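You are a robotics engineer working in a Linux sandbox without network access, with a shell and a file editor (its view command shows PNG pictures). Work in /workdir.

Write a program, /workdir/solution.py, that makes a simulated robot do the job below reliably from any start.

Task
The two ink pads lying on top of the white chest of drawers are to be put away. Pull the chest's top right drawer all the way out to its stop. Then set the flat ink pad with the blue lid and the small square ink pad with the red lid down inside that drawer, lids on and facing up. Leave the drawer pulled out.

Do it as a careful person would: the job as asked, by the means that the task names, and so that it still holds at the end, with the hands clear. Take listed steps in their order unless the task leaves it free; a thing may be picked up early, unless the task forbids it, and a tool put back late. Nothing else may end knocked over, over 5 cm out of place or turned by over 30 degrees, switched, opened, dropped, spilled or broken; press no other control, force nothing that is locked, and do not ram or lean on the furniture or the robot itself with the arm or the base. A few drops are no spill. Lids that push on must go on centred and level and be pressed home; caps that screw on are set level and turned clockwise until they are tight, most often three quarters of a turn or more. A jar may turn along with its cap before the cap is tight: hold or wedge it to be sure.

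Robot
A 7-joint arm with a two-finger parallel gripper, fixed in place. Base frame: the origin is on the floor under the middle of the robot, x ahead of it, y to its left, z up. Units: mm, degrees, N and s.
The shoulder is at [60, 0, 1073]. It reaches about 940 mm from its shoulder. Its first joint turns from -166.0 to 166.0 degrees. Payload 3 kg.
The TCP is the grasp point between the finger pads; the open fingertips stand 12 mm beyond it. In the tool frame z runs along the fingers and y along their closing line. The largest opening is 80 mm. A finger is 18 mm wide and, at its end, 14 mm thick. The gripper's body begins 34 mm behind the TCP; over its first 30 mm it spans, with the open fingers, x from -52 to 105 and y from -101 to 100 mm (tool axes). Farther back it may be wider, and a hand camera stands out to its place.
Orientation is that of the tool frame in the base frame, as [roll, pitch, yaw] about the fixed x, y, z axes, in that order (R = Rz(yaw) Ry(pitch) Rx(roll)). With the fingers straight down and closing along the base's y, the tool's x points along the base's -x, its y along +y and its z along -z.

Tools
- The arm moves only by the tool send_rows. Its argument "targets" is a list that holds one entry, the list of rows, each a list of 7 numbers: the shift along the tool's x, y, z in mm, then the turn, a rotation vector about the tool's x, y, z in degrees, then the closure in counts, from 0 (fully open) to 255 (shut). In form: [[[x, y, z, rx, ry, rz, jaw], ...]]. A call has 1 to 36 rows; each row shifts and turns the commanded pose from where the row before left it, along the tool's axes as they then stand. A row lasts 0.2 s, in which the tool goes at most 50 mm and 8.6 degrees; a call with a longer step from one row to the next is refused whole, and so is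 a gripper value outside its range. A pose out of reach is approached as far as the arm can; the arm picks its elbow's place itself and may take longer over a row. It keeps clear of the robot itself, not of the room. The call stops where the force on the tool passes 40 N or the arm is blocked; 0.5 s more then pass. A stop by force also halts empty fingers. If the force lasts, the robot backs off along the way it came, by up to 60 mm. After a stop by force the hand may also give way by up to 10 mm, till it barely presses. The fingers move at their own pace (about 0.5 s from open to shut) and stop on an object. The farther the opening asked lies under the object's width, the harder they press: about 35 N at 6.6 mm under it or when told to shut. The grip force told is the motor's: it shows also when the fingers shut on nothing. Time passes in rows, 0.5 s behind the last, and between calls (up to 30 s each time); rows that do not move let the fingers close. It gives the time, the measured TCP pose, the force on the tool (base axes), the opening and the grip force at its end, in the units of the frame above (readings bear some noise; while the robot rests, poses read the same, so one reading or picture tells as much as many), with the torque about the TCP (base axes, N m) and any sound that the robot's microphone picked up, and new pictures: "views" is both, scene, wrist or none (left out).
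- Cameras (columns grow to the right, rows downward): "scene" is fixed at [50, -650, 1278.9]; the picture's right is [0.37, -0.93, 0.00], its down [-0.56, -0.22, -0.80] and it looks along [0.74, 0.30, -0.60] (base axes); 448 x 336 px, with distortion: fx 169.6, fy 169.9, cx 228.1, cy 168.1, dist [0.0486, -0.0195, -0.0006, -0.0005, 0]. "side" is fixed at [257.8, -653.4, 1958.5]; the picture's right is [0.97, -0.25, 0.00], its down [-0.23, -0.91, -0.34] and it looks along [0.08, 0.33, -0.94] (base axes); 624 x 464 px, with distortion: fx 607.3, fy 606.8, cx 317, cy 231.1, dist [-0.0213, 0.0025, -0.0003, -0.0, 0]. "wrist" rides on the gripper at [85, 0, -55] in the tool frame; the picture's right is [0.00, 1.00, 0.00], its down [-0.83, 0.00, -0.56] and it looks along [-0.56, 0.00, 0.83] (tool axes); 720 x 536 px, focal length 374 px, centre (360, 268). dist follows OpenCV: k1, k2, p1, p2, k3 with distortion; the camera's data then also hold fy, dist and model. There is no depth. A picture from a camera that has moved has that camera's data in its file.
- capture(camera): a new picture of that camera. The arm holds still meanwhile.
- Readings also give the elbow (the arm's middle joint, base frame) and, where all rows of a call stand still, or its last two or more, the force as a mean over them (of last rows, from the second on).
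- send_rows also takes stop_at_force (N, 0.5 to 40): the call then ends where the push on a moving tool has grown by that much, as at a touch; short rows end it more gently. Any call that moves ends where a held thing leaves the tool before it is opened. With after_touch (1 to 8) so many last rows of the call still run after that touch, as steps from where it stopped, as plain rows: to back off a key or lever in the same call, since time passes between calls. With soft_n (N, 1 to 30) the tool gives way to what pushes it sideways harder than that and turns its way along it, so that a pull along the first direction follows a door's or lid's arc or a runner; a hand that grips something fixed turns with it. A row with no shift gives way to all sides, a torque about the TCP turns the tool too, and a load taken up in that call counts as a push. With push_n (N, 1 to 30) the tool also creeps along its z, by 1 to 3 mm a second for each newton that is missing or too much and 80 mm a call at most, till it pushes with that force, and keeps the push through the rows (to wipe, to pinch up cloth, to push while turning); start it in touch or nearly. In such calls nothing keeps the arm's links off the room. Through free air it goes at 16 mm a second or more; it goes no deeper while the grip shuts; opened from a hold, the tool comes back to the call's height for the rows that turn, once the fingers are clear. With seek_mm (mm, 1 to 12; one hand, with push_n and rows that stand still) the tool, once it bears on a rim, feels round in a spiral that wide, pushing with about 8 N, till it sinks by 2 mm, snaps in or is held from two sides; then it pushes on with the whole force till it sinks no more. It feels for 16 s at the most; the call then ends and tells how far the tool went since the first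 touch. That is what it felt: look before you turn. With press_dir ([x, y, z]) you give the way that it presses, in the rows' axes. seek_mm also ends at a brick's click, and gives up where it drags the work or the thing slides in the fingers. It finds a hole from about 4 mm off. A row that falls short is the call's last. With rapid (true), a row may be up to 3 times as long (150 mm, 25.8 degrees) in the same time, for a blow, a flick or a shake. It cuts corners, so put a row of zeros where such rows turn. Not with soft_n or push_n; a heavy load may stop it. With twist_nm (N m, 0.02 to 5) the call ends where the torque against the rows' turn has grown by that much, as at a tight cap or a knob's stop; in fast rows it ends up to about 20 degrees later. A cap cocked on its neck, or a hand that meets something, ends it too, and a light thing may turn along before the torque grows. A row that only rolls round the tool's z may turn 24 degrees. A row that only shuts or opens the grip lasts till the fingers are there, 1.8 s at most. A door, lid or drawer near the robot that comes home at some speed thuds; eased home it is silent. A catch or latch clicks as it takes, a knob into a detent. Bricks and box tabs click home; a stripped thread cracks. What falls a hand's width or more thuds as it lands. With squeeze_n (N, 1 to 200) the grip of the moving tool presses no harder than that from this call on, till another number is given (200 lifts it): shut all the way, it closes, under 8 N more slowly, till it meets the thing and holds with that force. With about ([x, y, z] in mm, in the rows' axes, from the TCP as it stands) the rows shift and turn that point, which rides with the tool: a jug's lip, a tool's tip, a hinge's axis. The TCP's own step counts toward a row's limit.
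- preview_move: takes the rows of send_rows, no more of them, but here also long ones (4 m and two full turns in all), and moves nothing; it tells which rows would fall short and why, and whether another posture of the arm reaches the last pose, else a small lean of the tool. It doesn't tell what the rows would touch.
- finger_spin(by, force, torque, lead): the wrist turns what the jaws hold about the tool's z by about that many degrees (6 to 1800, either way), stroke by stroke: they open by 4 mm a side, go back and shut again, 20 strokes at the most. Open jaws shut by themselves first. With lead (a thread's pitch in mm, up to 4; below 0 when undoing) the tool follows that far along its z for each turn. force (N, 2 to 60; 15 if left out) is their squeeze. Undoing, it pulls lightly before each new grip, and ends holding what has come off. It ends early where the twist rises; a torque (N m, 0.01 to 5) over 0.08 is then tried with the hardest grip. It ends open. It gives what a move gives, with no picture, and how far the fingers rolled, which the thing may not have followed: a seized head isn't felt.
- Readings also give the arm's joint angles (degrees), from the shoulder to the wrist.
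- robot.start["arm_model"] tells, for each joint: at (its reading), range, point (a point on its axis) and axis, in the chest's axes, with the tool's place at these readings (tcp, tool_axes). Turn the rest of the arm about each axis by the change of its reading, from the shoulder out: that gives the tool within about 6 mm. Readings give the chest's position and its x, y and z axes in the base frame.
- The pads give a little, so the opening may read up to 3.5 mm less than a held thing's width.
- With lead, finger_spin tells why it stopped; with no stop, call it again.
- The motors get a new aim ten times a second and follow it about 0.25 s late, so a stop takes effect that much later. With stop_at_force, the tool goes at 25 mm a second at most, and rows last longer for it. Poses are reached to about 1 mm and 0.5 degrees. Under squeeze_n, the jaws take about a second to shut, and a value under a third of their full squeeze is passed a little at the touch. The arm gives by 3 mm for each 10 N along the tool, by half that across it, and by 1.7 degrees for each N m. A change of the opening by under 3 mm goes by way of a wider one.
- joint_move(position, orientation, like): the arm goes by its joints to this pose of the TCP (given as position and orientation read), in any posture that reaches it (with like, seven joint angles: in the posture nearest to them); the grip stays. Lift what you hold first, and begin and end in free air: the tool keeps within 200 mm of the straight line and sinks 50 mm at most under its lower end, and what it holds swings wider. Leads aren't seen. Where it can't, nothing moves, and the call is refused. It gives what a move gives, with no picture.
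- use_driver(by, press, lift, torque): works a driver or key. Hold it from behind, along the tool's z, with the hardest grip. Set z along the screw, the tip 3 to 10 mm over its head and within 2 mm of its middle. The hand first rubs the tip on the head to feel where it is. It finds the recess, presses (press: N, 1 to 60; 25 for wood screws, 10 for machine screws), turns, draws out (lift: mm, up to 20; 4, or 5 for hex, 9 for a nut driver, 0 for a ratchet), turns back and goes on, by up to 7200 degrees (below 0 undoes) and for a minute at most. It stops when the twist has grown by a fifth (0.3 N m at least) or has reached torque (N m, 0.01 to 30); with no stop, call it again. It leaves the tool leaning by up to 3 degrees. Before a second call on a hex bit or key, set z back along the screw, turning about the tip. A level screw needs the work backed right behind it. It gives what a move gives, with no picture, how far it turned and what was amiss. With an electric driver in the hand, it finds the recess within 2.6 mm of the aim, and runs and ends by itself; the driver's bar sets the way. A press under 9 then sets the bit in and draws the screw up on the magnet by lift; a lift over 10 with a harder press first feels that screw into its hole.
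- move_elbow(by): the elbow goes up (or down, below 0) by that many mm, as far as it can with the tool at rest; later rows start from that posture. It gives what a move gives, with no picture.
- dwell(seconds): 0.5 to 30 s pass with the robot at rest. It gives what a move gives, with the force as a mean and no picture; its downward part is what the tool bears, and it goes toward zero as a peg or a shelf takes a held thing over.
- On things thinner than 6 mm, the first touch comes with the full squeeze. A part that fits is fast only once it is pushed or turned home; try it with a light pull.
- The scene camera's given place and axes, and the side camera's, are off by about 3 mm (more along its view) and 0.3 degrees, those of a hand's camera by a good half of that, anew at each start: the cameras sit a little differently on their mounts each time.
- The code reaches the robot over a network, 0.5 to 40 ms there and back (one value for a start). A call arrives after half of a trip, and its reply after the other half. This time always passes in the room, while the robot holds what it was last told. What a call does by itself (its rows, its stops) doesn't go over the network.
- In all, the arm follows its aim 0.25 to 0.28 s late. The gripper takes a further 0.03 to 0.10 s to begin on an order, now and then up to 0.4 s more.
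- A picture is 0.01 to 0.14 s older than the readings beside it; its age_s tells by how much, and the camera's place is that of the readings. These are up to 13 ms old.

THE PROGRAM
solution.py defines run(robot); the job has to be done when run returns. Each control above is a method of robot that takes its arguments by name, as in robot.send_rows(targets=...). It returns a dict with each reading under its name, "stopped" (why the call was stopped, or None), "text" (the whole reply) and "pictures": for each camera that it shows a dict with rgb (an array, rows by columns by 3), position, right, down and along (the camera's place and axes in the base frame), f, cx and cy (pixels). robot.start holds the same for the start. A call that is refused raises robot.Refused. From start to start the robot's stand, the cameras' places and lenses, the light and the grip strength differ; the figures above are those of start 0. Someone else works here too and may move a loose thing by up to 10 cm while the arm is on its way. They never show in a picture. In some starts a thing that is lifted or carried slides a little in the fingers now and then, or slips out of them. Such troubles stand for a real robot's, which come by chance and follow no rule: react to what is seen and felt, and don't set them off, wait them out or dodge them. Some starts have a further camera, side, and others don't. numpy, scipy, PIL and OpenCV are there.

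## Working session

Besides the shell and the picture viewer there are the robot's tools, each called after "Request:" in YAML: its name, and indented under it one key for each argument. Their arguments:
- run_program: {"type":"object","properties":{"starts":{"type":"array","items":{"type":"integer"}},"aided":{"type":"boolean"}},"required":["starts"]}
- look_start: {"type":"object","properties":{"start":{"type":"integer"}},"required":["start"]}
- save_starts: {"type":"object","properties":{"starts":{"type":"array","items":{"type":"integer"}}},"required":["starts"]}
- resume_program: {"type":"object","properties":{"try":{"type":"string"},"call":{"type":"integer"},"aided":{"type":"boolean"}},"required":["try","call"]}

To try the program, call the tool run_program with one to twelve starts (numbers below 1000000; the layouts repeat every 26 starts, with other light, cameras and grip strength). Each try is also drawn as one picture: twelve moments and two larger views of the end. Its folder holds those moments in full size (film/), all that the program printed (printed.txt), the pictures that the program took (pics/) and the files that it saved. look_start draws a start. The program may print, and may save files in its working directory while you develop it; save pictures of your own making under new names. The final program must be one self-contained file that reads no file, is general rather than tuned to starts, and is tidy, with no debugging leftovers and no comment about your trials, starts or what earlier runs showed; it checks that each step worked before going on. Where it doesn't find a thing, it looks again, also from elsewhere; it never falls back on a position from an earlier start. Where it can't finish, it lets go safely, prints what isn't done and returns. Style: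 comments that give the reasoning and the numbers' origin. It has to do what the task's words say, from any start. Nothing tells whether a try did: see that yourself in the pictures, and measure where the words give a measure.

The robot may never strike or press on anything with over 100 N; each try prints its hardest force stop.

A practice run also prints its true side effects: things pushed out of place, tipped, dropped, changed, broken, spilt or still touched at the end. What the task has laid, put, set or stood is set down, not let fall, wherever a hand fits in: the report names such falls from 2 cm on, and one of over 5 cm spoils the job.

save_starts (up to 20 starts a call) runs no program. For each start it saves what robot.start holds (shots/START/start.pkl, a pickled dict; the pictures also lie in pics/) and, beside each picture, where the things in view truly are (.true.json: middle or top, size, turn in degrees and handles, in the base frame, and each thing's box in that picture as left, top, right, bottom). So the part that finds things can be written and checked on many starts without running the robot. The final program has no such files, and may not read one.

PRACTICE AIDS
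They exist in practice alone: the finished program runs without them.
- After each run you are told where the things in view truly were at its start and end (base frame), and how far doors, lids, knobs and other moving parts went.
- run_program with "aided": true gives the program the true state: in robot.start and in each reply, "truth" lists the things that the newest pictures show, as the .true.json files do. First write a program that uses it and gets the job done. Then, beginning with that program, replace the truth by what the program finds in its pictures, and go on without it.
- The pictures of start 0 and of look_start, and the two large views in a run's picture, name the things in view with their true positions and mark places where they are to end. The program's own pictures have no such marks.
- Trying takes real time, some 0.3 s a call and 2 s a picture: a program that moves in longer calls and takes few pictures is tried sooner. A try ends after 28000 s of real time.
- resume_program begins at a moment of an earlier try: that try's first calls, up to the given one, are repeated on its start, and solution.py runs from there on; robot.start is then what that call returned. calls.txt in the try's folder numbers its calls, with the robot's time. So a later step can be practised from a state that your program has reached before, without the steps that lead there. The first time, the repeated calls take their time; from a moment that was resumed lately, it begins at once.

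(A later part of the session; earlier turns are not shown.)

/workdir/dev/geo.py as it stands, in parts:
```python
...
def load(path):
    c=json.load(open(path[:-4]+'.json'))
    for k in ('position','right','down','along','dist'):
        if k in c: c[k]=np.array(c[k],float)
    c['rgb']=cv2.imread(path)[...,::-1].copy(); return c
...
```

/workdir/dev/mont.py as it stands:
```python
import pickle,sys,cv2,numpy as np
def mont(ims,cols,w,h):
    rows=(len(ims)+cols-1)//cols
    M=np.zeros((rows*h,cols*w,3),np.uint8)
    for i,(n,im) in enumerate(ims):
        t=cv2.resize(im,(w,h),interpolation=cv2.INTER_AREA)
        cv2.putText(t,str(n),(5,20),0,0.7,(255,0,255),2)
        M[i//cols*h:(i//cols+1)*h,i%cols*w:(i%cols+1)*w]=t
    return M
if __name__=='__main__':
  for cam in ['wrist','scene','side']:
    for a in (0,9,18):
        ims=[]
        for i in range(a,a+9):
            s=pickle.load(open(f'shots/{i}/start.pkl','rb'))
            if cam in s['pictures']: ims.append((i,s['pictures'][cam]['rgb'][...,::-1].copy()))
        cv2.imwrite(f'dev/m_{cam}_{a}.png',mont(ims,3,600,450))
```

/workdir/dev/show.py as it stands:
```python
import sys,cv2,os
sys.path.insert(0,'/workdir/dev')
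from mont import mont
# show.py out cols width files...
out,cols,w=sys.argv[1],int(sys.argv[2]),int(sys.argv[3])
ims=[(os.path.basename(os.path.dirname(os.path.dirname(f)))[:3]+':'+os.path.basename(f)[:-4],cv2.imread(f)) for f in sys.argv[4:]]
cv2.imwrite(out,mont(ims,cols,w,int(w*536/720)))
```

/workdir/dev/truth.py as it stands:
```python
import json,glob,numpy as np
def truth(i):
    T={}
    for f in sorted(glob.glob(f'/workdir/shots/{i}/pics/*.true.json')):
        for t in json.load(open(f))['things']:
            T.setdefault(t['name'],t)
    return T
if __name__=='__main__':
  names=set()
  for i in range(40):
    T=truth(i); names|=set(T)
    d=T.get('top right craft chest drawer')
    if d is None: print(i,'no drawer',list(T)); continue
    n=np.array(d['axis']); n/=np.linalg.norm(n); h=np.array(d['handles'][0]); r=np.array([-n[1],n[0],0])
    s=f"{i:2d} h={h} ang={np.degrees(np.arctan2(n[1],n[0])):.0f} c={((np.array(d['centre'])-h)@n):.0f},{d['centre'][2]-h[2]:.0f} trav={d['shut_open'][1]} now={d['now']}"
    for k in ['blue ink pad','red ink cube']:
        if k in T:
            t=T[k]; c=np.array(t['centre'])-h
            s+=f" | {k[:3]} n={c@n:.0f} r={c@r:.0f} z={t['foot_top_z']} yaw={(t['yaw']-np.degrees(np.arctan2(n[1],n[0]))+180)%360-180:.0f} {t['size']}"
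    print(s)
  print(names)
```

Request:
resume_program:
  try: "runs/005_start7"
  call: 35
  aided: true

```text
start 7: the program ran to its end; ended at 130 s after 18 calls; force stops 1, the hardest at 40 N; side effects: none; picture: runs/006_start7/film.png
truly, at the start (base frame, mm): top right craft chest drawer middle [609.0, 632.0, 735.0], slid to 0.0 (shut 0.0, open 343.0); blue ink pad middle [270.0, 822.0, 867.0], turned -45.0 degrees; red ink cube middle [460.0, 629.0, 867.0], turned -45.0 degrees; red ink cube lid middle [460.0, 629.0, 874.0], turned -45.0 degrees; kitchen scale tare button middle [620.0, 493.0, 879.0], slid to -0.0 (shut 0.0, open 2.0); kitchen scale middle [636.0, 594.0, 869.0], turned -42.0 degrees
truly, at the end (base frame, mm): top right craft chest drawer middle [368.0, 390.0, 735.0], slid to 341.3 (shut 0.0, open 343.0); blue ink pad middle [276.0, 766.0, 867.0], turned -45.0 degrees; top right craft chest drawer inside top [408.0, 430.0, 699.0], turned -45.0 degrees; red ink cube middle [345.0, 347.0, 707.0], turned -45.0 degrees; red ink cube lid middle [345.0, 347.0, 714.0], turned -45.0 degrees; orange ink pad lid middle [439.0, 377.0, 713.0], turned -48.0 degrees; pink ink pad lid middle [353.0, 464.0, 713.0], turned -42.0 degrees; orange ink pad middle [439.0, 377.0, 707.0], turned -48.0 degrees; pink ink pad middle [353.0, 464.0, 707.0], turned -42.0 degrees; purple ink pad lid middle [510.0, 448.0, 713.0], turned -42.0 degrees; brown ink pad lid middle [424.0, 534.0, 713.0], turned -45.0 degrees; purple ink pad middle [510.0, 448.0, 707.0], turned -42.0 degrees; brown ink pad middle [424.0, 534.0, 707.0], turned -45.0 degrees; kitchen scale tare button middle [620.0, 493.0, 879.0], slid to -0.0 (shut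 0.0, open 2.0); kitchen scale middle [636.0, 594.0, 869.0], turned -42.0 degrees; gift box lid middle [697.0, 187.0, 816.0], turned -39.0 degrees
truly, parts that move: top right craft chest drawer slides from 0 (shut) to 343 (open) mm: 0 at the start, 0 to 343 on the way, 341.3 at the end; kitchen scale tare button slides from 0 (shut) to 2 (open) mm: -0 at the start, -0 to -0 on the way, -0 at the end; top left craft chest drawer slides from 0 (shut) to 343 (open) mm: 0 at the start, 0 to 0 on the way, 0 at the end; second left craft chest drawer slides from 0 (shut) to 343 (open) mm: 0 at the start, 0 to 0 on the way, 0 at the end
9, 360.5, 711.7] F [0.0, -0.4, 0.6] T [0.03, 0.0, 0.03] op 80.0 0.0 q [39.2, 33.8, 8.2, 140.0, -34.4, 7.9, -144.6] stopped in row 11: the force on the tool passed its limit at 40 N (the  {'stops so far', 'stopped in row 11'}
    blue ink pad -48.2 -330.2 867.0 -45.0 0
go [0.2 1.1 0.8] t 113.4 p [459.3, 630.3, 930.8] F [0.1, 0.5, 0.1] T [0.0, 0.0, -0.05] op 80.0 0.2 q [39.1, 47.7, 27.3, 72.6, -22.2, 64.9, -156.8]   {'stops so far'}
    red ink cube -81.5 -103.2 867.0 -45.0 0
    red ink cube lid -81.5 -103.2 874.0 -45.0 0
go [-0.4  1.3 -0.6] t 114.5 p [458.7, 630.5, 894.4] F [-0.8, -0.5, -1.0] T [0.0, 0.0, -0.01] op 58.1 0.0 q [39.3, 50.1, 26.7, 73.7, -23.3, 61.4, -156.1]   {'stops so far'}
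go [-0.   1.2 -0.2] t 116.1 p [459.1, 630.4, 874.3] F [-0.2, 0.7, 0.0] T [0.0, -0.03, 0.01] op 58.1 0.0 q [39.5, 51.8, 26.2, 73.8, -23.9, 59.7, -155.9]   {'stops so far'}
grip t 117.5 p [459.0, 630.4, 874.8] F [0.4, 0.3, -0.4] T [0.02, -0.02, 0.02] op 37.5 37.0 q [39.5, 51.8, 26.2, 73.9, -23.9, 59.7, -155.9]   {'mean force', 'stops so far'}
    red ink cube -81.5 -104.7 868.0 -45.0 0
    red ink cube lid -81.5 -104.7 874.0 -45.0 0
go [ 1.4 -0.2 -0.3] t 118.7 p [460.5, 629.0, 904.7] F [-0.9, -0.7, -0.1] T [-0.01, -0.01, -0.02] op 37.5 37.1 q [38.9, 49.4, 27.1, 73.7, -23.2, 62.3, -156.3]   {'stops so far'}
    red ink cube -81.5 -103.2 898.0 -45.0 0
    red ink cube lid -81.5 -103.2 905.0 -45.0 0
go [ 0.1  1.2 -0.3] t 123.2 p [344.7, 347.6, 749.7] F [0.1, -0.2, 1.2] T [0.0, 0.03, 0.01] op 37.5 37.0 q [28.7, 27.9, 15.6, 142.0, -34.6, 13.1, -148.5]   {'stops so far', 'heard'}
    red ink cube 199.3 14.8 739.0 -45.0 0
    red ink cube lid 199.3 14.8 749.0 -45.0 1
go [ 0.6  0.7 13.1] t 126.3 p [345.2, 347.1, 718.1] F [-0.5, 0.9, -0.5] T [-0.02, -0.01, -0.02] op 37.5 37.4 q [32.8, 33.4, 10.8, 139.4, -38.5, 9.7, -145.2] stopped in row 13: the force on the tool changed by as much as was ask  {'stops so far', 'stopped in row 13'}
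    red ink cube 199.3 14.8 707.0 -45.0 0
    red ink cube lid 199.3 14.8 717.0 -45.0 1
grip t 127.3 p [345.4, 346.1, 717.9] F [0.7, -0.2, 0.0] T [0.02, 0.01, -0.01] op 52.6 0.0 q [32.7, 33.3, 10.7, 139.5, -38.5, 9.7, -145.2]   {'mean force', 'stops so far'}
go [0.3 0.4 0.6] t 129.8 p [334.3, 357.4, 900.6] F [-0.6, 0.5, -0.1] T [0.02, -0.01, -0.04] op 52.6 0.0 q [11.4, 1.2, 41.0, 146.8, -1.7, 32.2, -171.2]   {'stops so far'}
    blue ink pad -48.2 -330.2 867.0 -45.0 0
    red ink cube 199.3 14.8 707.0 -45.0 0
    red ink cube lid 199.3 14.8 714.0 -45.0 0
```

```bash
cd /workdir; head -14 runs/006_start7/printed.txt | cut -c1-250; sed -n '26,45p' runs/006_start7/calls.txt | tr '\n' ';'; ls runs/006_start7/film runs/006_start7/pics | tr '\n' ' '; P=runs/006_start7/pics; python3 dev/show.py dev/v.png 4 400 $(ls $P/*wrist.png | tail -n 8)
```

```text
go [-0.9 -0.5 -0.4] t 93.8 p [318.9, 363.5, 724.6] F [-0.2, 0.6, -0.6] T [0.0, -0.02, 0.05] op 79.9 0.0 q [37.8, 31.7, 10.4, 140.7, -34.0, 10.0, -144.7]   
grip t 94.9 p [319.0, 363.4, 724.3] F [0.0, -0.6, 0.6] T [-0.01, -0.02, 0.0] op 0.0 28.5 q [37.5, 31.8, 10.4, 140.8, -34.0, 9.5, -144.8]   {'mean force'}
go [-0.1 -0.1 -0.8] t 96.0 p [319.7, 363.9, 739.2] F [0.8, 0.2, 0.9] T [-0.04, 0.0, 0.0] op 0.0 28.0 q [35.3, 29.3, 12.9, 141.8, -32.8, 11.4, -146.0]   
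    blue ink pad -48.2 -330.2 867.0 -45.0 0
go [-1.3 -0.2  0.3] t 99.2 p [318.5, 363.8, 715.3] F [0.2, -0.3, -0.1] T [-0.02, -0.02, -0.01] op 0.0 28.4 q [38.4, 33.4, 9.4, 140.0, -35.3, 8.6, -143.6]   
    blue ink pad -48.2 -330.2 867.0 -45.0 0
grip t 100.3 p [318.5, 363.8, 715.4] F [-0.4, -0.8, 0.3] T [-0.01, 0.02, -0.01] op 80.0 0.0 q [38.4, 33.3, 9.3, 140.1, -35.3, 8.6, -143.6]   {'mean force'}
go [-0.8 -0.2  0.1] t 102.3 p [347.3, 335.6, 745.1] F [0.6, -0.8, -0.1] T [-0.01, 0.02, -0.04] op 80.0 0.0 q [28.7, 28.0, 14.2, 143.1, -33.6, 11.6, -150.6]   
go [-0.5 -0.9 -0.2] t 105.4 p [347.6, 334.9, 719.8] F [-0.3, 0.0, 0.4] T [-0.02, -0.01, 0.02] op 80.0 0.1 q [33.6, 32.2, 9.1, 141.3, -34.1, 8.3, -149.8]   
grip t 106.5 p [347.7, 335.2, 713.9] F [0.4, 0.2, 0.7] T [0.0, -0.02, 0.01] op 80.0 0.0 q [34.3, 33.2, 8.3, 140.8, -34.5, 7.7, -149.3]   {'mean force'}
go [  8.6 -10.1  -2.2] t 109.2 p [320.9, 360.5, 711.7] F [0.0, -0.4, 0.6] T [0.03, 0.0, 0.03] op 80.0 0.0 q [39.2, 33.8, 8.2, 140.0, -34.4, 7.9, -144.6] stopped in row 11: the force on the tool passed its limit at 40 N (the  {'stops so far', 'stopped
    blue ink pad -48.2 -330.2 867.0 -45.0 0
go [0.2 1.1 0.8] t 113.4 p [459.3, 630.3, 930.8] F [0.1, 0.5, 0.1] T [0.0, 0.0, -0.05] op 80.0 0.2 q [39.1, 47.7, 27.3, 72.6, -22.2, 64.9, -156.8]   {'stops so far'}
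    red ink cube -81.5 -103.2 867.0 -45.0 0
26 65.3 s send_rows;27 66.7 s send_rows;28 69.0 s send_rows;29 70.4 s send_rows;30 72.5 s send_rows;31 79.0 s send_rows;32 86.4 s send_rows;33 89.7 s send_rows;34 90.8 s send_rows;35 92.2 s send_rows;36 93.8 s send_rows;37 94.9 s send_rows;38 96.0 s send_rows;39 99.2 s send_rows;40 100.3 s send_rows;41 102.3 s send_rows;42 105.4 s send_rows;43 106.5 s send_rows;44 109.2 s send_rows;45 113.4 s send_rows;runs/006_start7/film: 00_46s.png 01_52s.png 02_58s.png 03_70s.png 04_79s.png 05_86s.png 06_92s.png 07_99s.png 08_105s.png 09_123s.png 10_130s.png 11_130s.png  runs/006_start7/pics: 049_wrist.json 049_wrist.png 053_wrist.json 053_wrist.png 054_wrist.json 054_wrist.png 061_wrist.json 061_wrist.png 062_wrist.json 062_wrist.png 066_wrist.json 066_wrist.png 067_wrist.json 067_wrist.png 068_wrist.json 068_wrist.png 070_wrist.json 070_wrist.png 072_scene.json 072_scene.png 072_wrist.json 072_wrist.png 
```

View /workdir/dev/v.png

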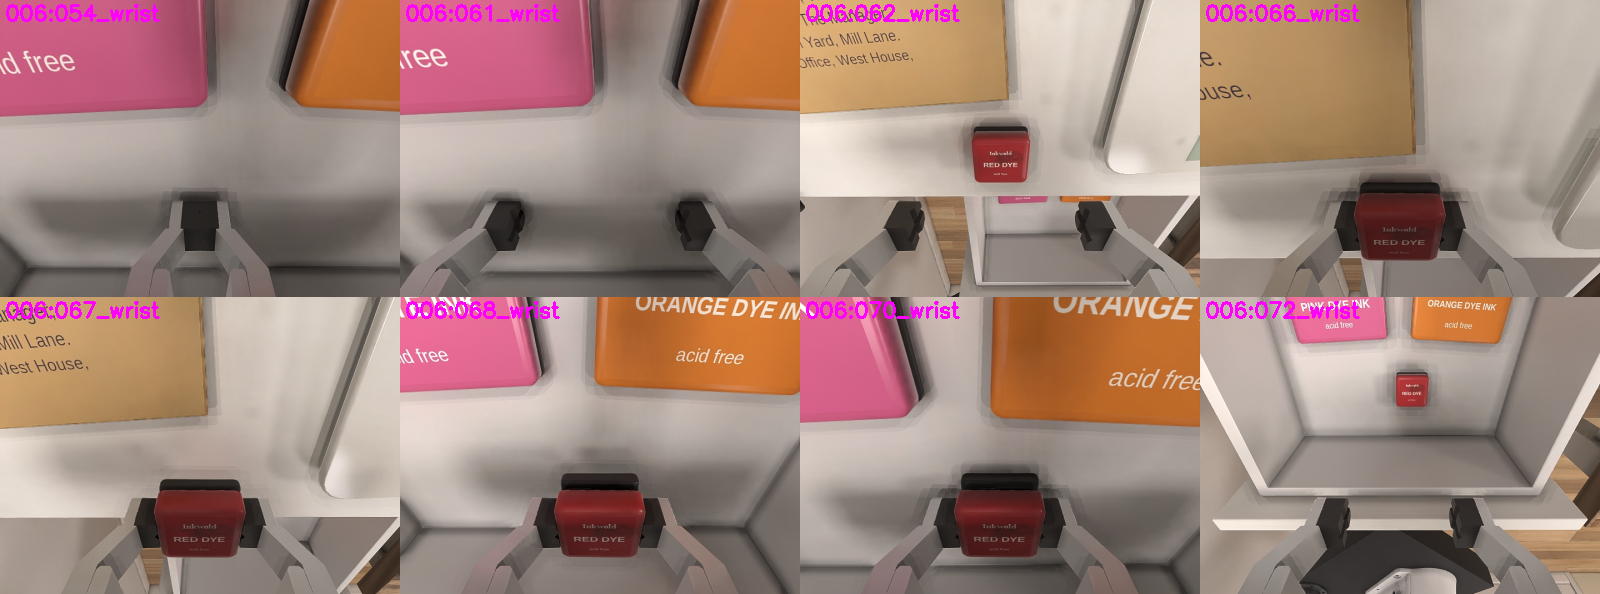

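```bash
cd /workdir; mkdir -p src; cat > src/a_head.py <<'E'
"""Put the two ink pads from the top of the chest of drawers into its top right drawer.

1. Find the chest by the outline of its white top and set up a frame on it.
2. Pull the drawer a third of the way by its handle.  A hand on the handle would run into the
   robot's own base further on, so the fingers then draw the front panel to the stop from above.
3. For each pad: look, slide it nearer if the upright hand cannot reach it, pick it up, set it
   down by touch on free drawer floor, and press its lid home.
4. Look again at the drawer and both pads, and mend what is not right.

Units are mm, degrees and N.  Places are given in the chest's frame (u, v, z): u points out of
the chest's front, v to the right of someone facing it, z up from the floor.  u = 0 is the front
edge of the top and v = 0 the middle of the right-hand drawers.
"""
from collections import namedtuple

import cv2
import numpy as np
from scipy.optimize import least_squares
from scipy.spatial.transform import Rotation

UP = np.array([0.0, 0.0, 1.0])

# The furniture, measured in hand-camera pictures taken from several known poses.
TOP_Z = 860.0                        # height of the chest's top
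TOP_LEFT, TOP_RIGHT = -562.0, 188.0  # v of the top's side edges
TOP_DEPTH = 430.0
HANDLE = np.array([23.0, 0.0, 751.0])  # middle of the shut drawer's bar
BAR_THICKNESS = 12.0
PANEL_Z = 837.0                      # upper edge of the drawer's front panel
PANEL_INNER, PANEL_OUTER = -34.0, -15.0  # u of its two faces with the drawer shut
PANEL_HALF_WIDTH = 186.0
FRONT_WALL = -47.0                   # u of the box's inner front wall with the drawer shut
BOX_HALF_WIDTH = 138.0               # inside
RIM_Z, FLOOR_Z = 800.0, 699.0

# The hand, from the robot's description (tool axes, from the TCP).
FINGER_TIP, FINGER_HALF_WIDTH, FINGER_THICKNESS = 12.0, 9.0, 14.0
MAX_OPENING = 80.0
HAND_HALF_SPAN, HAND_BACK, HAND_CAMERA = 101.0, 52.0, 105.0
SHOULDER = np.array([60.0, 0.0, 1073.0])

# The pads, measured like the furniture.  Hue limits are degrees on the colour circle.
Pad = namedtuple("Pad", "name length width hue hue_spread")
BLUE = Pad("blue ink pad", 94.0, 68.0, 215.0, 20.0)
RED = Pad("red ink pad", 38.0, 38.0, 357.0, 13.0)
PAD_HEIGHT, LID_HEIGHT, CORNER_RADIUS = 20.0, 12.0, 6.0


class Failure(Exception):
    """A step that could not be done or made good."""


def turn_z(degrees):
    return Rotation.from_euler("z", degrees, degrees=True).as_matrix()


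def heading_of(vector):
    return float(np.degrees(np.arctan2(vector[1], vector[0])))


class Frame:
    """A level frame standing on the floor: its origin and heading in the base frame."""

    def __init__(self, origin=(0.0, 0.0), heading=0.0):
        self.origin = np.array([origin[0], origin[1], 0.0])
        self.heading = heading
        self.axes = turn_z(heading)

    def to_base(self, point):
        return self.origin + np.asarray(point, float) @ self.axes.T

    def from_base(self, point):
        return (np.asarray(point, float) - self.origin) @ self.axes

    def moved(self, du, dv, turn=0.0):
        return Frame(self.to_base([du, dv, 0.0]), self.heading + turn)


E
cat > src/b_view.py <<'E'
# ---------------------------------------------------------------------------------- pictures

class View:
    """One picture with its camera.  In a hand-camera picture the fingers are masked out."""

    def __init__(self, reply, camera):
        data = reply["pictures"][camera]
        self.rgb = np.ascontiguousarray(data["rgb"])
        self.position = np.array(data["position"], float)
        self.axes = np.array([data["right"], data["down"], data["along"]], float)
        self.focal = np.array([data["f"], data.get("fy", data["f"])])
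        # OpenCV puts a pixel's middle at whole numbers, the camera data at halves.
        self.centre = np.array([data["cx"], data["cy"]]) - 0.5
        self.distortion = data.get("dist")
        self.clear = np.ones(self.rgb.shape[:2], np.uint8)
        if camera == "wrist":
            self._mask_fingers(reply)

    def _mask_fingers(self, reply):
        axes = Rotation.from_euler("xyz", reply["orientation"], degrees=True).as_matrix()
        # Sections (z, half width, from y, to y) round a finger, which thickens toward the hand.
        sections = [(13, 10, -2, 15), (-10, 11, -2, 18), (-38, 13, 0, 32)]
        for side in (-1, 1):
            points = [(x, side * (reply["opening"] / 2 + y), z)
                      for z, half, *span in sections for x in (-half, half) for y in span]
            pixels = self.project(reply["position"] + np.array(points) @ axes.T)
            cv2.fillConvexPoly(self.clear, cv2.convexHull(pixels.astype(np.int32)), 0)

    def project(self, points):
        """Pixels of base-frame points; those far outside the lens's field go far outside."""
        local = (points - self.position) @ self.axes.T
        depth = np.maximum(local[..., 2], 1e-3)
        x, y = (np.clip(local[..., i] / depth, -2, 2) for i in (0, 1))
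        if self.distortion is not None:
            k1, k2, p1, p2, k3 = self.distortion
            r2 = np.minimum(x * x + y * y, 3.0)
            gain = 1 + r2 * (k1 + r2 * (k2 + r2 * k3))
            x, y = (x * gain + 2 * p1 * x * y + p2 * (r2 + 2 * x * x),
                    y * gain + 2 * p2 * x * y + p1 * (r2 + 2 * y * y))
        pixels = np.stack([x, y], -1) * self.focal + self.centre
        return np.where(local[..., 2:] > 1e-3, pixels, -1e3)

    def plan(self, image, frame, us, vs, z):
        """`image` redrawn on the level z (rows us, columns vs), and where that is in sight."""
        u, v = np.meshgrid(us, vs, indexing="ij")
        pixels = self.project(frame.to_base(np.stack([u, v, np.full(u.shape, z)], -1)))
        pixels = pixels.astype(np.float32)
        seen = cv2.remap(self.clear.astype(np.float32), pixels, None, cv2.INTER_LINEAR) > 0.99
        return cv2.remap(image.astype(np.float32), pixels, None, cv2.INTER_LINEAR), seen

    def whiteness(self):
        """The darkest colour channel, with the picture's white things at about 1."""
        darkest = self.rgb.min(axis=2).astype(np.float32)
        return darkest / max(np.percentile(darkest[self.clear > 0], 95), 1.0)

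    def hsv(self):
        """Hue (degrees), saturation and value (0 to 1), with the grain smoothed."""
        smooth = cv2.GaussianBlur(self.rgb.astype(np.float32) / 255, (0, 0), 0.7)
        return cv2.split(cv2.cvtColor(smooth, cv2.COLOR_RGB2HSV))


def fall_across(white, seen, axis, gap):
    """How much whiteness falls over +-gap cells along an axis; 0 where that is not in sight."""
    both = np.roll(seen, gap, axis) & np.roll(seen, -gap, axis)
    return np.where(both, np.roll(white, gap, axis) - np.roll(white, -gap, axis), 0.0)


def search_chest(views):
    """The chest's frame to about 1 cm: where the outline of a white top fits all views best."""
    cell = 5.0
    us, vs = np.arange(-1400, -350, cell), np.arange(-900, 900, cell)
    width, side = int((TOP_RIGHT - TOP_LEFT) / cell), int(0.7 * TOP_DEPTH / cell)
    whites = [cv2.GaussianBlur(view.whiteness(), (0, 0), 1.0) for view in views]
    best, best_score = None, 0.0
    for heading in range(0, 360, 2):
        frame = Frame(heading=heading)
        score = np.zeros((len(us), len(vs)))
        for view, image in zip(views, whites):
            white, seen = view.plan(image, frame, us, vs, TOP_Z)
            seen[[0, 1, -2, -1]] = seen[:, [0, 1, -2, -1]] = False
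            # Edges count only with white on their inner side, and all clear ones count alike.
            bright = cv2.dilate(np.clip((white - 0.65) * 4, 0, 1), np.ones((5, 5)))
            front = np.clip(fall_across(white, seen, 0, 2), -0.2, 0.2) * bright
            across = np.clip(fall_across(white, seen, 1, 2), -0.2, 0.2) * bright
            # Each cell stands for the top's front right corner.
            front = cv2.boxFilter(front, -1, (width, 1), anchor=(width - 1, 0), normalize=False,
                                  borderType=cv2.BORDER_CONSTANT)
            sides = cv2.boxFilter(across, -1, (1, side), anchor=(0, side - 1), normalize=False,
                                  borderType=cv2.BORDER_CONSTANT)
            score += front + sides
            score[:, width:] -= sides[:, :-width]
        row, column = np.unravel_index(score.argmax(), score.shape)
        if score[row, column] > best_score:
            best, best_score = frame.moved(us[row], vs[column] - TOP_RIGHT), score[row, column]
    return best


E
cat > dev/t2.py <<'E'
import pickle,sys,time,numpy as np
sys.path.insert(0,'/workdir/dev')
from truth import truth
exec(open('/workdir/src/a_head.py').read()+open('/workdir/src/b_view.py').read())
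for i in range(int(sys.argv[1]),int(sys.argv[2])):
    s=pickle.load(open(f'/workdir/shots/{i}/start.pkl','rb'))
    d=truth(i)['top right craft chest drawer'];T=Frame(d['handles'][0],heading_of(d['axis'])).moved(-23,0)
    out=[]
    for cams in (['scene','wrist'],['scene','wrist','side']):
        t=time.time();f=search_chest([View(s,c) for c in cams if c in s['pictures']])
        out+=[np.round(T.from_base(f.origin)[:2]),round((f.heading-T.heading+180)%360-180)]
    print(i,*out,round(time.time()-t,1),flush=True)
E
(python3 dev/t2.py 0 20 > dev/o1.txt & python3 dev/t2.py 20 40 > dev/o2.txt; wait); paste dev/o1.txt dev/o2.txt
```

```text
0 [-1. -1.] -1 [-1. -1.] -1 14.1	20 [-0.  4.] -1 [-0.  4.] -1 14.1
1 [-5. -1.] 1 [-5. -1.] 1 14.6	21 [3. 1.] -1 [3. 1.] -1 14.5
2 [ 2. 13.] 0 [2. 8.] 0 14.3	22 [-8.  8.] 0 [-8.  3.] 0 15.2
3 [-10.  16.] 1 [-10.  11.] 1 14.4	23 [-6. -5.] -1 [-9.  0.] 1 12.9
4 [ 4. -1.] -1 [-1. -1.] -1 14.0	24 [-5.  9.] 1 [-5.  9.] 1 15.1
5 [ 24. 220.] -7 [-5. -1.] 1 15.2	25 [ 5. 22.] -1 [-1.  7.] -1 15.6
6 [ 2. 13.] 0 [2. 8.] 0 14.7	26 [-0.  4.] -1 [-0.  4.] -1 14.0
7 [-8. 11.] 1 [-7.  6.] 1 15.5	27 [3. 6.] -1 [-2.  6.] -1 14.9
8 [5. 4.] -1 [-5. 11.] 1 15.8	28 [2. 8.] 0 [2. 8.] 0 16.4
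9 [-32.   2.] -1 [-5.  4.] 1 14.5	29 [ -6. -10.] -1 [-6.  0.] -1 14.5
10 [-3.  8.] 0 [-3.  8.] 0 15.1	30 [-1. -6.] -1 [-10.   1.] 1 14.7
11 [ 5. 26.] 1 [ 4. 10.] -1 14.5	31 [13.  1.] -1 [3. 1.] -1 14.0
12 [-5.  1.] 1 [-5.  1.] 1 14.6	32 [2. 8.] 0 [2. 8.] 0 14.0
13 [-7.  6.] -1 [-7.  6.] -1 14.9	33 [-8. 11.] 1 [-8. 11.] 1 15.5
14 [-6.  5.] 1 [-1. -3.] -1 15.0	34 [-0.  4.] -1 [-1. -1.] -1 14.2
15 [-1.  5.] -1 [-1.  5.] -1 15.3	35 [ 5. 10.] 1 [3. 6.] -1 14.5
16 [-10.   6.] 1 [-10.   6.] 1 13.9	36 [-8.  3.] 0 [-8.  3.] 0 14.6
17 [-5. 14.] 1 [-5.  9.] 1 13.6	37 [ 1. 10.] 1 [-4. 10.] 1 14.8
18 [-8.  3.] 0 [-8.  3.] 0 14.0	38 [ 5. 14.] -1 [-0.  4.] -1 13.5
19 [-5.  6.] 1 [-5.  6.] 1 13.9	39 [-2.  1.] -1 [-2.  1.] -1 14.4
```

```bash
cd /workdir; python3 - <<'E'
s=open('src/b_view.py').read()
i=s.index('def search_chest')
s=s[:i]+'''def search_chest(views):
    """The chest's frame to about 2 cm: where the outline of a white top fits all views best."""
    cell = 5.0
    room = np.arange(-1700, 1700, cell)
    plans = []
    for view in views:
        white, seen = view.plan(cv2.GaussianBlur(view.whiteness(), (0, 0), 1.0),
                                Frame(), room, room, TOP_Z)
        plans.append(np.dstack([white, seen]).astype(np.float32))
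    # The front faces the robot from within about an arm's length.
    us, vs = np.arange(-1400, -350, cell), np.arange(-900, 900, cell)
    grid = np.stack(np.meshgrid(us, vs, [0.0], indexing="ij"), -1)[:, :, 0]
    width, side = int((TOP_RIGHT - TOP_LEFT) / cell), int(0.7 * TOP_DEPTH / cell)
    summing = dict(normalize=False, borderType=cv2.BORDER_CONSTANT)
    best, best_score = None, -np.inf
    for heading in range(0, 360, 3):
        frame = Frame(heading=heading)
        cells = ((frame.to_base(grid)[..., 1::-1] - room[0]) / cell).astype(np.float32)
        front, across = np.zeros((2, len(us), len(vs)))
        for plan in plans:
            white, seen = cv2.split(cv2.remap(plan, cells, None, cv2.INTER_LINEAR))
            seen = seen > 0.99
            seen[[0, 1, -2, -1]] = seen[:, [0, 1, -2, -1]] = False
            # Edges count only beside something white, and all clear ones count alike.
            bright = cv2.dilate(np.clip((white - 0.65) * 4, 0, 1), np.ones((5, 5)))
            front += np.clip(fall_across(white, seen, 0, 2), -0.2, 0.2) * bright
            across += np.clip(fall_across(white, seen, 1, 2), -0.2, 0.2) * bright
        # Each cell stands for the top's front right corner.
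        sides = cv2.boxFilter(across, -1, (1, side), anchor=(0, side - 1), **summing)
        score = cv2.boxFilter(front, -1, (width, 1), anchor=(width - 1, 0), **summing) + sides
        score[:, width:] -= sides[:, :-width]
        row, column = np.unravel_index(score.argmax(), score.shape)
        if score[row, column] > best_score:
            best, best_score = frame.moved(us[row], vs[column] - TOP_RIGHT), score[row, column]
    return best


'''
open('src/b_view.py','w').write(s)
E
cat > src/c_see.py <<'E'
def trace_edge(view, frame, along):
    """The top's edge that runs near u = 0 of `frame`, as the line u = offset + slope * v.

    Returns (offset, slope), or None where less than a third of the stretch shows that line.
    """
    across = np.arange(-40, 40, 0.5)
    white, seen = view.plan(view.whiteness(), frame, across, along, TOP_Z)
    seen[:6] = seen[-6:] = False
    white = cv2.GaussianBlur(white, (1, 0), sigmaX=0, sigmaY=2)
    fall = fall_across(white, seen, 0, 5) * (np.roll(white, 8, 0) > 0.65)
    found = fall.max(axis=0) > 0.08
    u, v = across[fall.argmax(axis=0)][found], along[found]
    if len(v) < len(along) / 3:
        return None
    # The median of the slopes between far-apart points is not swayed by things on the edge.
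    half = len(v) // 2
    slope = np.median((u[-half:] - u[:half]) / (v[-half:] - v[:half]))
    on_line = np.abs(u - slope * v - np.median(u - slope * v)) < 2.0
    if on_line.sum() < len(along) / 3:
        return None
    slope, offset = np.polyfit(v[on_line], u[on_line], 1)
    return offset, slope


def align_front(view, frame):
    """`frame` moved onto the top's front edge as this view shows it, or None."""
    for _ in range(2):
        line = trace_edge(view, frame, np.arange(TOP_LEFT + 10, TOP_RIGHT - 10, 4.0))
        if line is None:
            return None
        frame = frame.moved(line[0], 0.0, -np.degrees(np.arctan(line[1])))
    return frame


def align_side(view, frame):
    """`frame` moved along the front until the top's right edge fits this view, or None."""
    along = np.arange(10, 200, 2.0)
    line = trace_edge(view, frame.moved(0.0, TOP_RIGHT, 90.0), along)
    if line is None or abs(line[1]) > 0.05:
        return None
    return frame.moved(0.0, line[0] + line[1] * along.mean())


def drawer_travel(view, frame):
    """How far the drawer is out, from the white upper edge of its front panel; None if unseen."""
    us, vs = np.arange(-10, 450, 0.5), np.arange(15 - PANEL_HALF_WIDTH, PANEL_HALF_WIDTH - 15, 3.0)
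    white, seen = view.plan(view.whiteness(), frame, us, vs, PANEL_Z)
    seen[:6] = seen[-6:] = False
    thickness = int(2 * (PANEL_OUTER - PANEL_INNER))
    whole = seen & np.roll(seen, thickness + 5, 0) & np.roll(seen, -5, 0)
    fall = fall_across(white, seen, 0, 5)
    rise = -np.roll(fall, thickness, 0)
    # The strip is brighter than what lies on either side of it, over most of its length.
    strip = np.clip(fall, -0.3, 0.3) + np.clip(rise, -0.3, 0.3) + 0.3 * fall
    strip[(rise < 0.02) | (fall < 0.05) | (np.roll(white, thickness // 2, 0) < 0.6)] = 0.0
    score = np.array([np.median(row[ok]) if ok.sum() > len(vs) / 3 else 0.0
                      for row, ok in zip(strip, whole)])
    if score.max() < 0.2:
        return None
    return float(us[score > 0.97 * score.max()].mean() - PANEL_OUTER)


# A lid's pose: the middle of its upper face and its axes (columns: length, width, normal).
Lid = namedtuple("Lid", "top axes")


def lid_outline(pad):
    """Points round a lid with rounded corners and a bevel, from the middle of its upper face."""
    angles = np.radians(np.arange(0, 360, 15) + 7.5)
    ring = np.stack([np.cos(angles), np.sin(angles)], -1)
    corners = np.sign(ring) * (np.array([pad.length, pad.width]) / 2 - CORNER_RADIUS)
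    levels = [(0.0, 2.5), (-0.7, 0.7), (-2.5, 0.0), (-LID_HEIGHT, 0.0)]
    return np.vstack([np.c_[corners + (CORNER_RADIUS - inset) * ring, np.full(len(ring), z)]
                      for z, inset in levels])


def lid_blobs(view, pad):
    """The outlines (pixels) of the patches that have this pad's lid colour, largest first."""
    hue, saturation, value = view.hsv()
    mask = ((np.abs((hue - pad.hue + 180) % 360 - 180) < pad.hue_spread)
            & (saturation > 0.42) & (value > 0.1) & (view.clear > 0))
    # The black base under the lid takes on the lid's hue at their border, but is much darker.
    mask &= value > 0.5 * cv2.dilate(cv2.blur(value * mask, (3, 3)), np.ones((9, 9)))
    mask = cv2.morphologyEx(mask.astype(np.uint8), cv2.MORPH_CLOSE, np.ones((3, 3)))
    mask = cv2.morphologyEx(mask, cv2.MORPH_OPEN, np.ones((3, 3)))
    contours = cv2.findContours(mask, cv2.RETR_EXTERNAL, cv2.CHAIN_APPROX_NONE)[0]
    contours = sorted(contours, key=cv2.contourArea, reverse=True)[:5]
    return [contour[:, 0] for contour in contours if cv2.contourArea(contour) > 150]


def fit_lid(view, frame, pad, blob, guess, free):
    """Move the lid `guess` until its silhouette fits `blob`; returns it and the misfit in mm.

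    `free` lists what may change: 0 to 2 shift along the lid's axes, 3 to 5 turn about them.
    Silhouettes are compared by how far they reach in 48 directions, leaving out those in
    which a finger or the picture's border cuts the blob off.
    """
    angles = np.radians(np.arange(0, 360, 7.5))
    directions = np.stack([np.cos(angles), np.sin(angles)])
    reach = blob @ directions
    uncut = cv2.erode(view.clear, np.ones((7, 7)), borderType=cv2.BORDER_CONSTANT, borderValue=0)
    ends = blob[reach.argmax(axis=0)]
    usable = uncut[ends[:, 1], ends[:, 0]] > 0
    if usable.sum() < 24:
        return guess, np.inf
    reach = reach.max(axis=0)[usable] + 0.3      # outline pixels lie just inside the border
    outline = lid_outline(pad)
    mm_per_pixel = (frame.to_base(guess.top) - view.position) @ view.axes[2] / view.focal[0]

    def posed(values):
        change = np.zeros(6)
        change[free] = values
        turn = Rotation.from_rotvec(change[3:], degrees=True).as_matrix()
        return Lid(guess.top + guess.axes @ change[:3], guess.axes @ turn)

    def misfit(values):
        lid = posed(values)
        pixels = view.project(frame.to_base(lid.top + outline @ lid.axes.T))
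        return ((pixels @ directions[:, usable]).max(axis=0) - reach) * mm_per_pixel

    result = least_squares(misfit, np.zeros(len(free)), loss="soft_l1", f_scale=0.7, max_nfev=40)
    return posed(result.x), float(np.mean(np.abs(result.fun)))


def find_lid(view, frame, pad, level):
    """The lid of this pad lying flat, lid up, on a surface near `level`; None if not seen."""
    best, best_misfit = None, 1.3
    z = level + PAD_HEIGHT
    for blob in lid_blobs(view, pad):
        rays = np.c_[(blob - view.centre) / view.focal, np.ones(len(blob))] @ view.axes
        if rays[:, 2].max() > -0.2:
            continue
        points = frame.from_base(view.position + rays * ((z - view.position[2]) / rays[:, 2:]))
        (u, v), (a, b), angle = cv2.minAreaRect(points[:, :2].astype(np.float32))
        if not 0.45 < a * b / (pad.length * pad.width) < 2.2:
            continue
        for quarter in (0, 90):
            guess = Lid(np.array([u, v, z]), turn_z(angle + quarter))
            lid, misfit = fit_lid(view, frame, pad, blob, guess, [0, 1, 5])
            if misfit < best_misfit:
                best, best_misfit = lid, misfit
    return best


E
cat > dev/lib.py <<'E'
import sys,json,glob,pickle,time
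sys.path.insert(0,'/workdir/dev')
for f in sorted(glob.glob('/workdir/src/[a-e]_*.py')): exec(compile(open(f).read(),f,'exec'))
from geo import load
def wview(path,opening=80):
    c=load(path);A=np.array([c['right'],c['down'],c['along']]).T
    L=np.array([[0,1,0],[-0.8271,0,-0.5621],[-0.5621,0,0.8271]]).T
    R=Rotation.from_matrix(A@L.T);p=c['position']-R.apply([85,0,-54])
    return View({'pictures':{'wrist':c},'position':p,'orientation':R.as_euler('xyz',degrees=True),'opening':opening},'wrist')
def tframe(start):
    from truth import truth
    d=truth(start if start<40 else start%26)['top right craft chest drawer'];return Frame(d['handles'][0],heading_of(d['axis'])).moved(-23,0)
np.set_printoptions(precision=1,suppress=True,linewidth=200)
E
cat > dev/t3.py <<'E'
exec(open('/workdir/dev/lib.py').read())
for run,st,ks in [('003_start2',2,[1,2,3]),('004_start2',2,[1,14,15,22,24,25,27]),('004_start7',7,[1,14,15,22]),('005_start7',7,[26,35,36,47,48,49]),('006_start7',7,[62,72])]:
    T=tframe(st)
    for k in ks:
        f=f'/workdir/runs/{run}/pics/{k:03d}_wrist.png'
        try: v=wview(f,{15:0,26:30,72:52}.get(k,80))
        except FileNotFoundError: continue
        a=align_front(v,T.moved(12,-15,2));b=a and align_side(v,a)
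        o=[a and (round(T.from_base(a.origin)[0],1),round(a.heading-T.heading,2)), b and round(T.from_base(b.origin)[1],1),drawer_travel(v,T)]
        for pad in (BLUE,RED):
            for lv in (TOP_Z,FLOOR_Z):
                l=find_lid(v,T,pad,lv)
                if l:
                    m=min((fit_lid(v,T,pad,b,l,[0,1,2,5]) for b in lid_blobs(v,pad)),key=lambda t:t[1]+np.linalg.norm(t[0].top-l.top)/20)
                    o+=[pad.name[:3],l.top,round(heading_of(l.axes[:,0])%90,1),'z',round(m[0].top[2],1),round(m[1],2)]
        print(run,k,*[tuple(map(float,x)) if isinstance(x,tuple) else x for x in o])
E
python3 dev/t3.py
```

```text
003_start2 1 (1.2, -0.26) -0.8 None red [ -55.1 -105.4  880. ] 90.0 z 858.8 0.26
003_start2 2 (1.1, -0.26) -0.2 None red [ -54.6 -105.3  880. ] 0.1 z 860.2 0.36
003_start2 3 (0.9, -0.27) 2.4 None blu [ -57.6 -375.8  880. ] 2.1 z 873.0 0.85 red [ -54.9 -103.1  880. ] 0.5 z 868.8 0.42
004_start2 1 (1.1, -0.21) -0.7 None red [ -54.4 -105.5  880. ] 90.0 z 859.7 0.21
004_start2 14 (4.1, -0.51) None 141.75 red [ -51.  -102.2  880. ] 89.7 z 874.7 0.34
004_start2 15 None None 139.75 red [-52.3 -99.3 880. ] 2.4 z 875.1 0.51
004_start2 22 (4.1, -0.45) None 343.75 red [ -53.2 -101.1  880. ] 89.1 z 873.0 0.4
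004_start2 24 (-1.6, -0.1) None None
004_start2 25 None None None
004_start2 27 None None None red [ -56.4 -103.4  880. ] 89.8 z 875.5 0.3
004_start7 1 (-0.0, 0.04) 0.5 None red [ -55.3 -105.6  880. ] 0.2 z 864.9 0.23
004_start7 14 (4.1, 0.02) None 144.75 red [ -49.7 -102.3  880. ] 88.7 z 873.0 0.31
004_start7 15 None None 142.75 red [-49.9 -98.8 880. ] 2.7 z 873.1 0.39
004_start7 22 (4.1, 0.1) None 342.5 red [ -52.2 -102.2  880. ] 89.9 z 870.6 0.42
005_start7 26 None None None
005_start7 35 None None None
005_start7 36 None None None
005_start7 47 None None None
005_start7 48 None None None
005_start7 49 None None 332.5
006_start7 62 (-10.0, 0.18) None None red [ -59.8 -104.   880. ] 90.0 z 874.5 0.26
006_start7 72 None None 330.5 red [222.7  14.7 719. ] 0.1 z 715.9 0.3
```

```bash
cd /workdir; cat > dev/t4.py <<'E'
exec(open('/workdir/dev/lib.py').read())
tiles=[]
for run,st,k,pad,top,yaw in [('004_start2',2,24,BLUE,[-60.5,-374,880],90),('005_start7',7,26,BLUE,[-60.4,-374,880],90),('005_start7',7,36,BLUE,[-25.7,-329.5,880],90),('004_start2',2,27,RED,[-58,-104,880],0),('004_start2',2,14,RED,[-58,-104,880],0),('006_start7',7,62,RED,[-58.4,-103.6,880],0)]:
    T=tframe(st);v=wview(f'/workdir/runs/{run}/pics/{k:03d}_wrist.png',{26:30}.get(k,80))
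    px=v.project(T.to_base(np.array(top)+lid_outline(pad)@turn_z(yaw).T))
    c=px.mean(0);h=np.ptp(px,axis=0).max()*0.85;S=260/h
    M=np.array([[S,0,260-S*c[0]],[0,S,260-S*c[1]]]);im=cv2.warpAffine(v.rgb[...,::-1],M,(520,520),flags=cv2.INTER_LINEAR)
    f=lambda p:((p-c)*S+260).astype(np.int32)
    cv2.polylines(im,[cv2.convexHull(f(px))],True,(0,255,0),1)
    for b in lid_blobs(v,pad): cv2.polylines(im,[f(b)],True,(0,255,255),1)
    cv2.polylines(im,[f(v.project(T.to_base([[0,-600,860],[0,200,860]])))],False,(255,0,255),1)
    tiles.append(im)
cv2.imwrite('/workdir/dev/v.png',np.vstack([np.hstack(tiles[:3]),np.hstack(tiles[3:])]))
E
python3 dev/t4.py
```

```text
(no output)
```

View /workdir/dev/v.png

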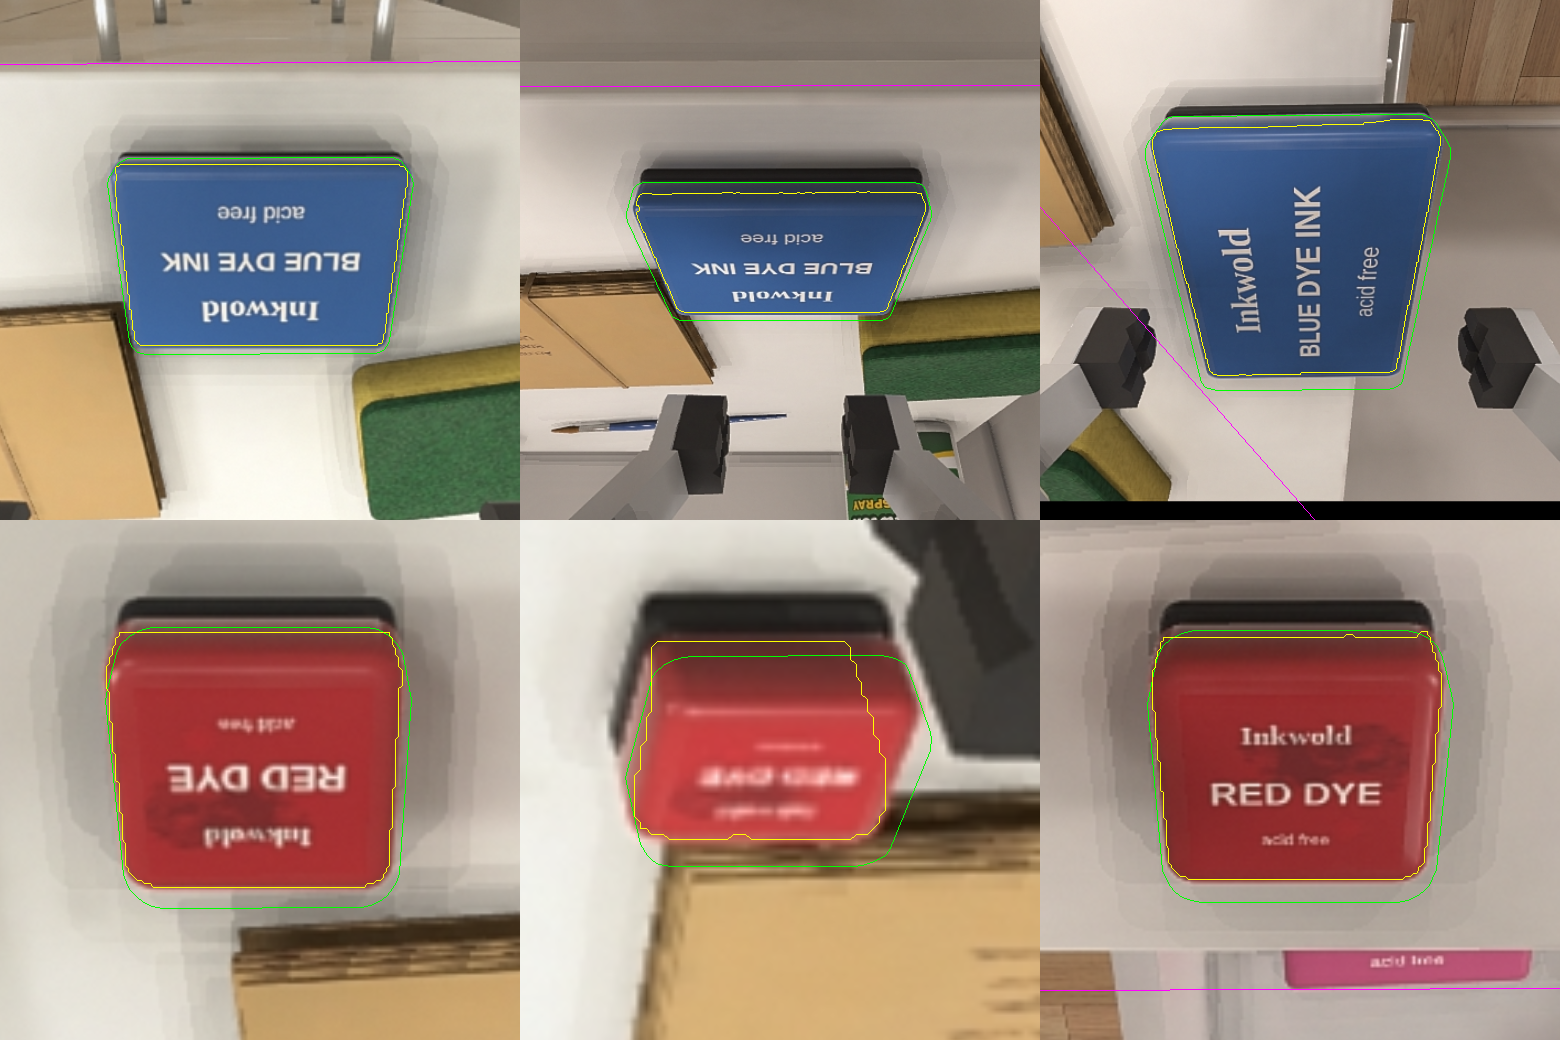

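```bash
cd /workdir; cat > dev/t5.py <<'E'
exec(open('/workdir/dev/lib.py').read())
S=[pickle.load(open(f'/workdir/shots/{i}/start.pkl','rb')) for i in range(40)]
G=[cv2.cvtColor(s['pictures']['wrist']['rgb'],cv2.COLOR_RGB2GRAY) for s in S]
D=[np.clip(g,50,110).astype(np.float32) for g in G]
boxes=[(355,485,120,225),(355,485,495,600)]
out=[];acc=[]
for d,s in zip(D,S):
    o=[]
    for y0,y1,x0,x1 in boxes:
        r=cv2.matchTemplate(d[y0-25:y1+25,x0-30:x1+30],D[4][y0:y1,x0:x1],cv2.TM_CCOEFF_NORMED);y,x=np.unravel_index(r.argmax(),r.shape);o+=[x-30,y-25]
    out.append(o)
    R=Rotation.from_euler('xyz',s['orientation'],degrees=True).as_matrix();c=s['pictures']['wrist']
    acc.append(np.r_[R.T@(c['position']-s['position']),R.T@c['along']*100,s['opening']])
out=np.array(out,float);print(np.mean(acc,0),np.std(acc,0).round(2))
m=np.c_[(out[:,0]+out[:,2])/2,out[:,2]-out[:,0],(out[:,1]+out[:,3])/2];print(m.mean(0),m.std(0));print((m-m.mean(0)).T)
al=[]
for s,o in zip(S,out-out.mean(0)):
    im=s['pictures']['wrist']['rgb'];al.append(np.hstack([cv2.warpAffine(im,np.array([[5,0,-5*(x0+o[k])],[0,5,-5*(340+o[k+1])]]),(650,800)) for k,x0 in ((0,110),(2,480))]))
im=np.median(al,0).astype(np.uint8)[...,::-1].copy()
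for y in range(340,500,10): cv2.putText(im,str(y),(625,(y-340)*5+4),0,.4,(255,0,255))
for x in range(0,130,10):
    cv2.putText(im,str(110+x),(x*5,12),0,.4,(255,0,255));cv2.putText(im,str(480+x),(650+x*5,12),0,.4,(255,0,255))
cv2.imwrite('/workdir/dev/v.png',im)
E
python3 dev/t5.py
```

```text
[ 85.    0.1 -53.8 -56.2   0.   82.7  80. ] [0.5 0.6 0.2 0.1 0.1 0.1 0.1]
[10.5 -0.3  2.6] [4.2 9.6 5.3]
[[ -2.5   2.5   2.    6.  -10.5   1.5   2.5  -1.5   0.5   4.5   6.   -3.5   1.5  -2.5   0.5   6.    0.5  -4.5   1.5  -5.5  -1.   -0.5  -2.   -2.   -0.   -6.    3.5  -1.   -3.    0.5  -0.5   8.
    8.5   2.   -5.5   5.5  -2.    0.5  -0.   -9. ]
 [ 10.3   2.4 -10.7   3.4   0.3   0.3   8.3 -15.7 -19.6  -1.6   7.3  -9.7 -19.6  -3.6  -7.7  15.3   2.4  12.3  -3.6   6.3   3.4  -1.6  -4.7   5.3 -16.6  -0.7   2.4  -4.7  -4.7  10.3 -13.7 -10.7
    6.3  13.3   6.3  16.4  15.3   8.3  -2.6  -4.7]
 [ 11.4   2.4  -7.6   0.9  -2.6   1.9   1.9 -10.1 -10.1  -1.1  -3.6  -4.1  -8.1  -8.1  -3.1   4.9   3.4   4.4  -2.6  -0.6   4.9  -3.6   5.4   8.4  -3.1   4.9   1.9   0.4  -0.1   3.9   0.9  -5.1
    2.9   9.9  -5.6   4.9   4.4  -5.6  -4.1   4.9]]
```

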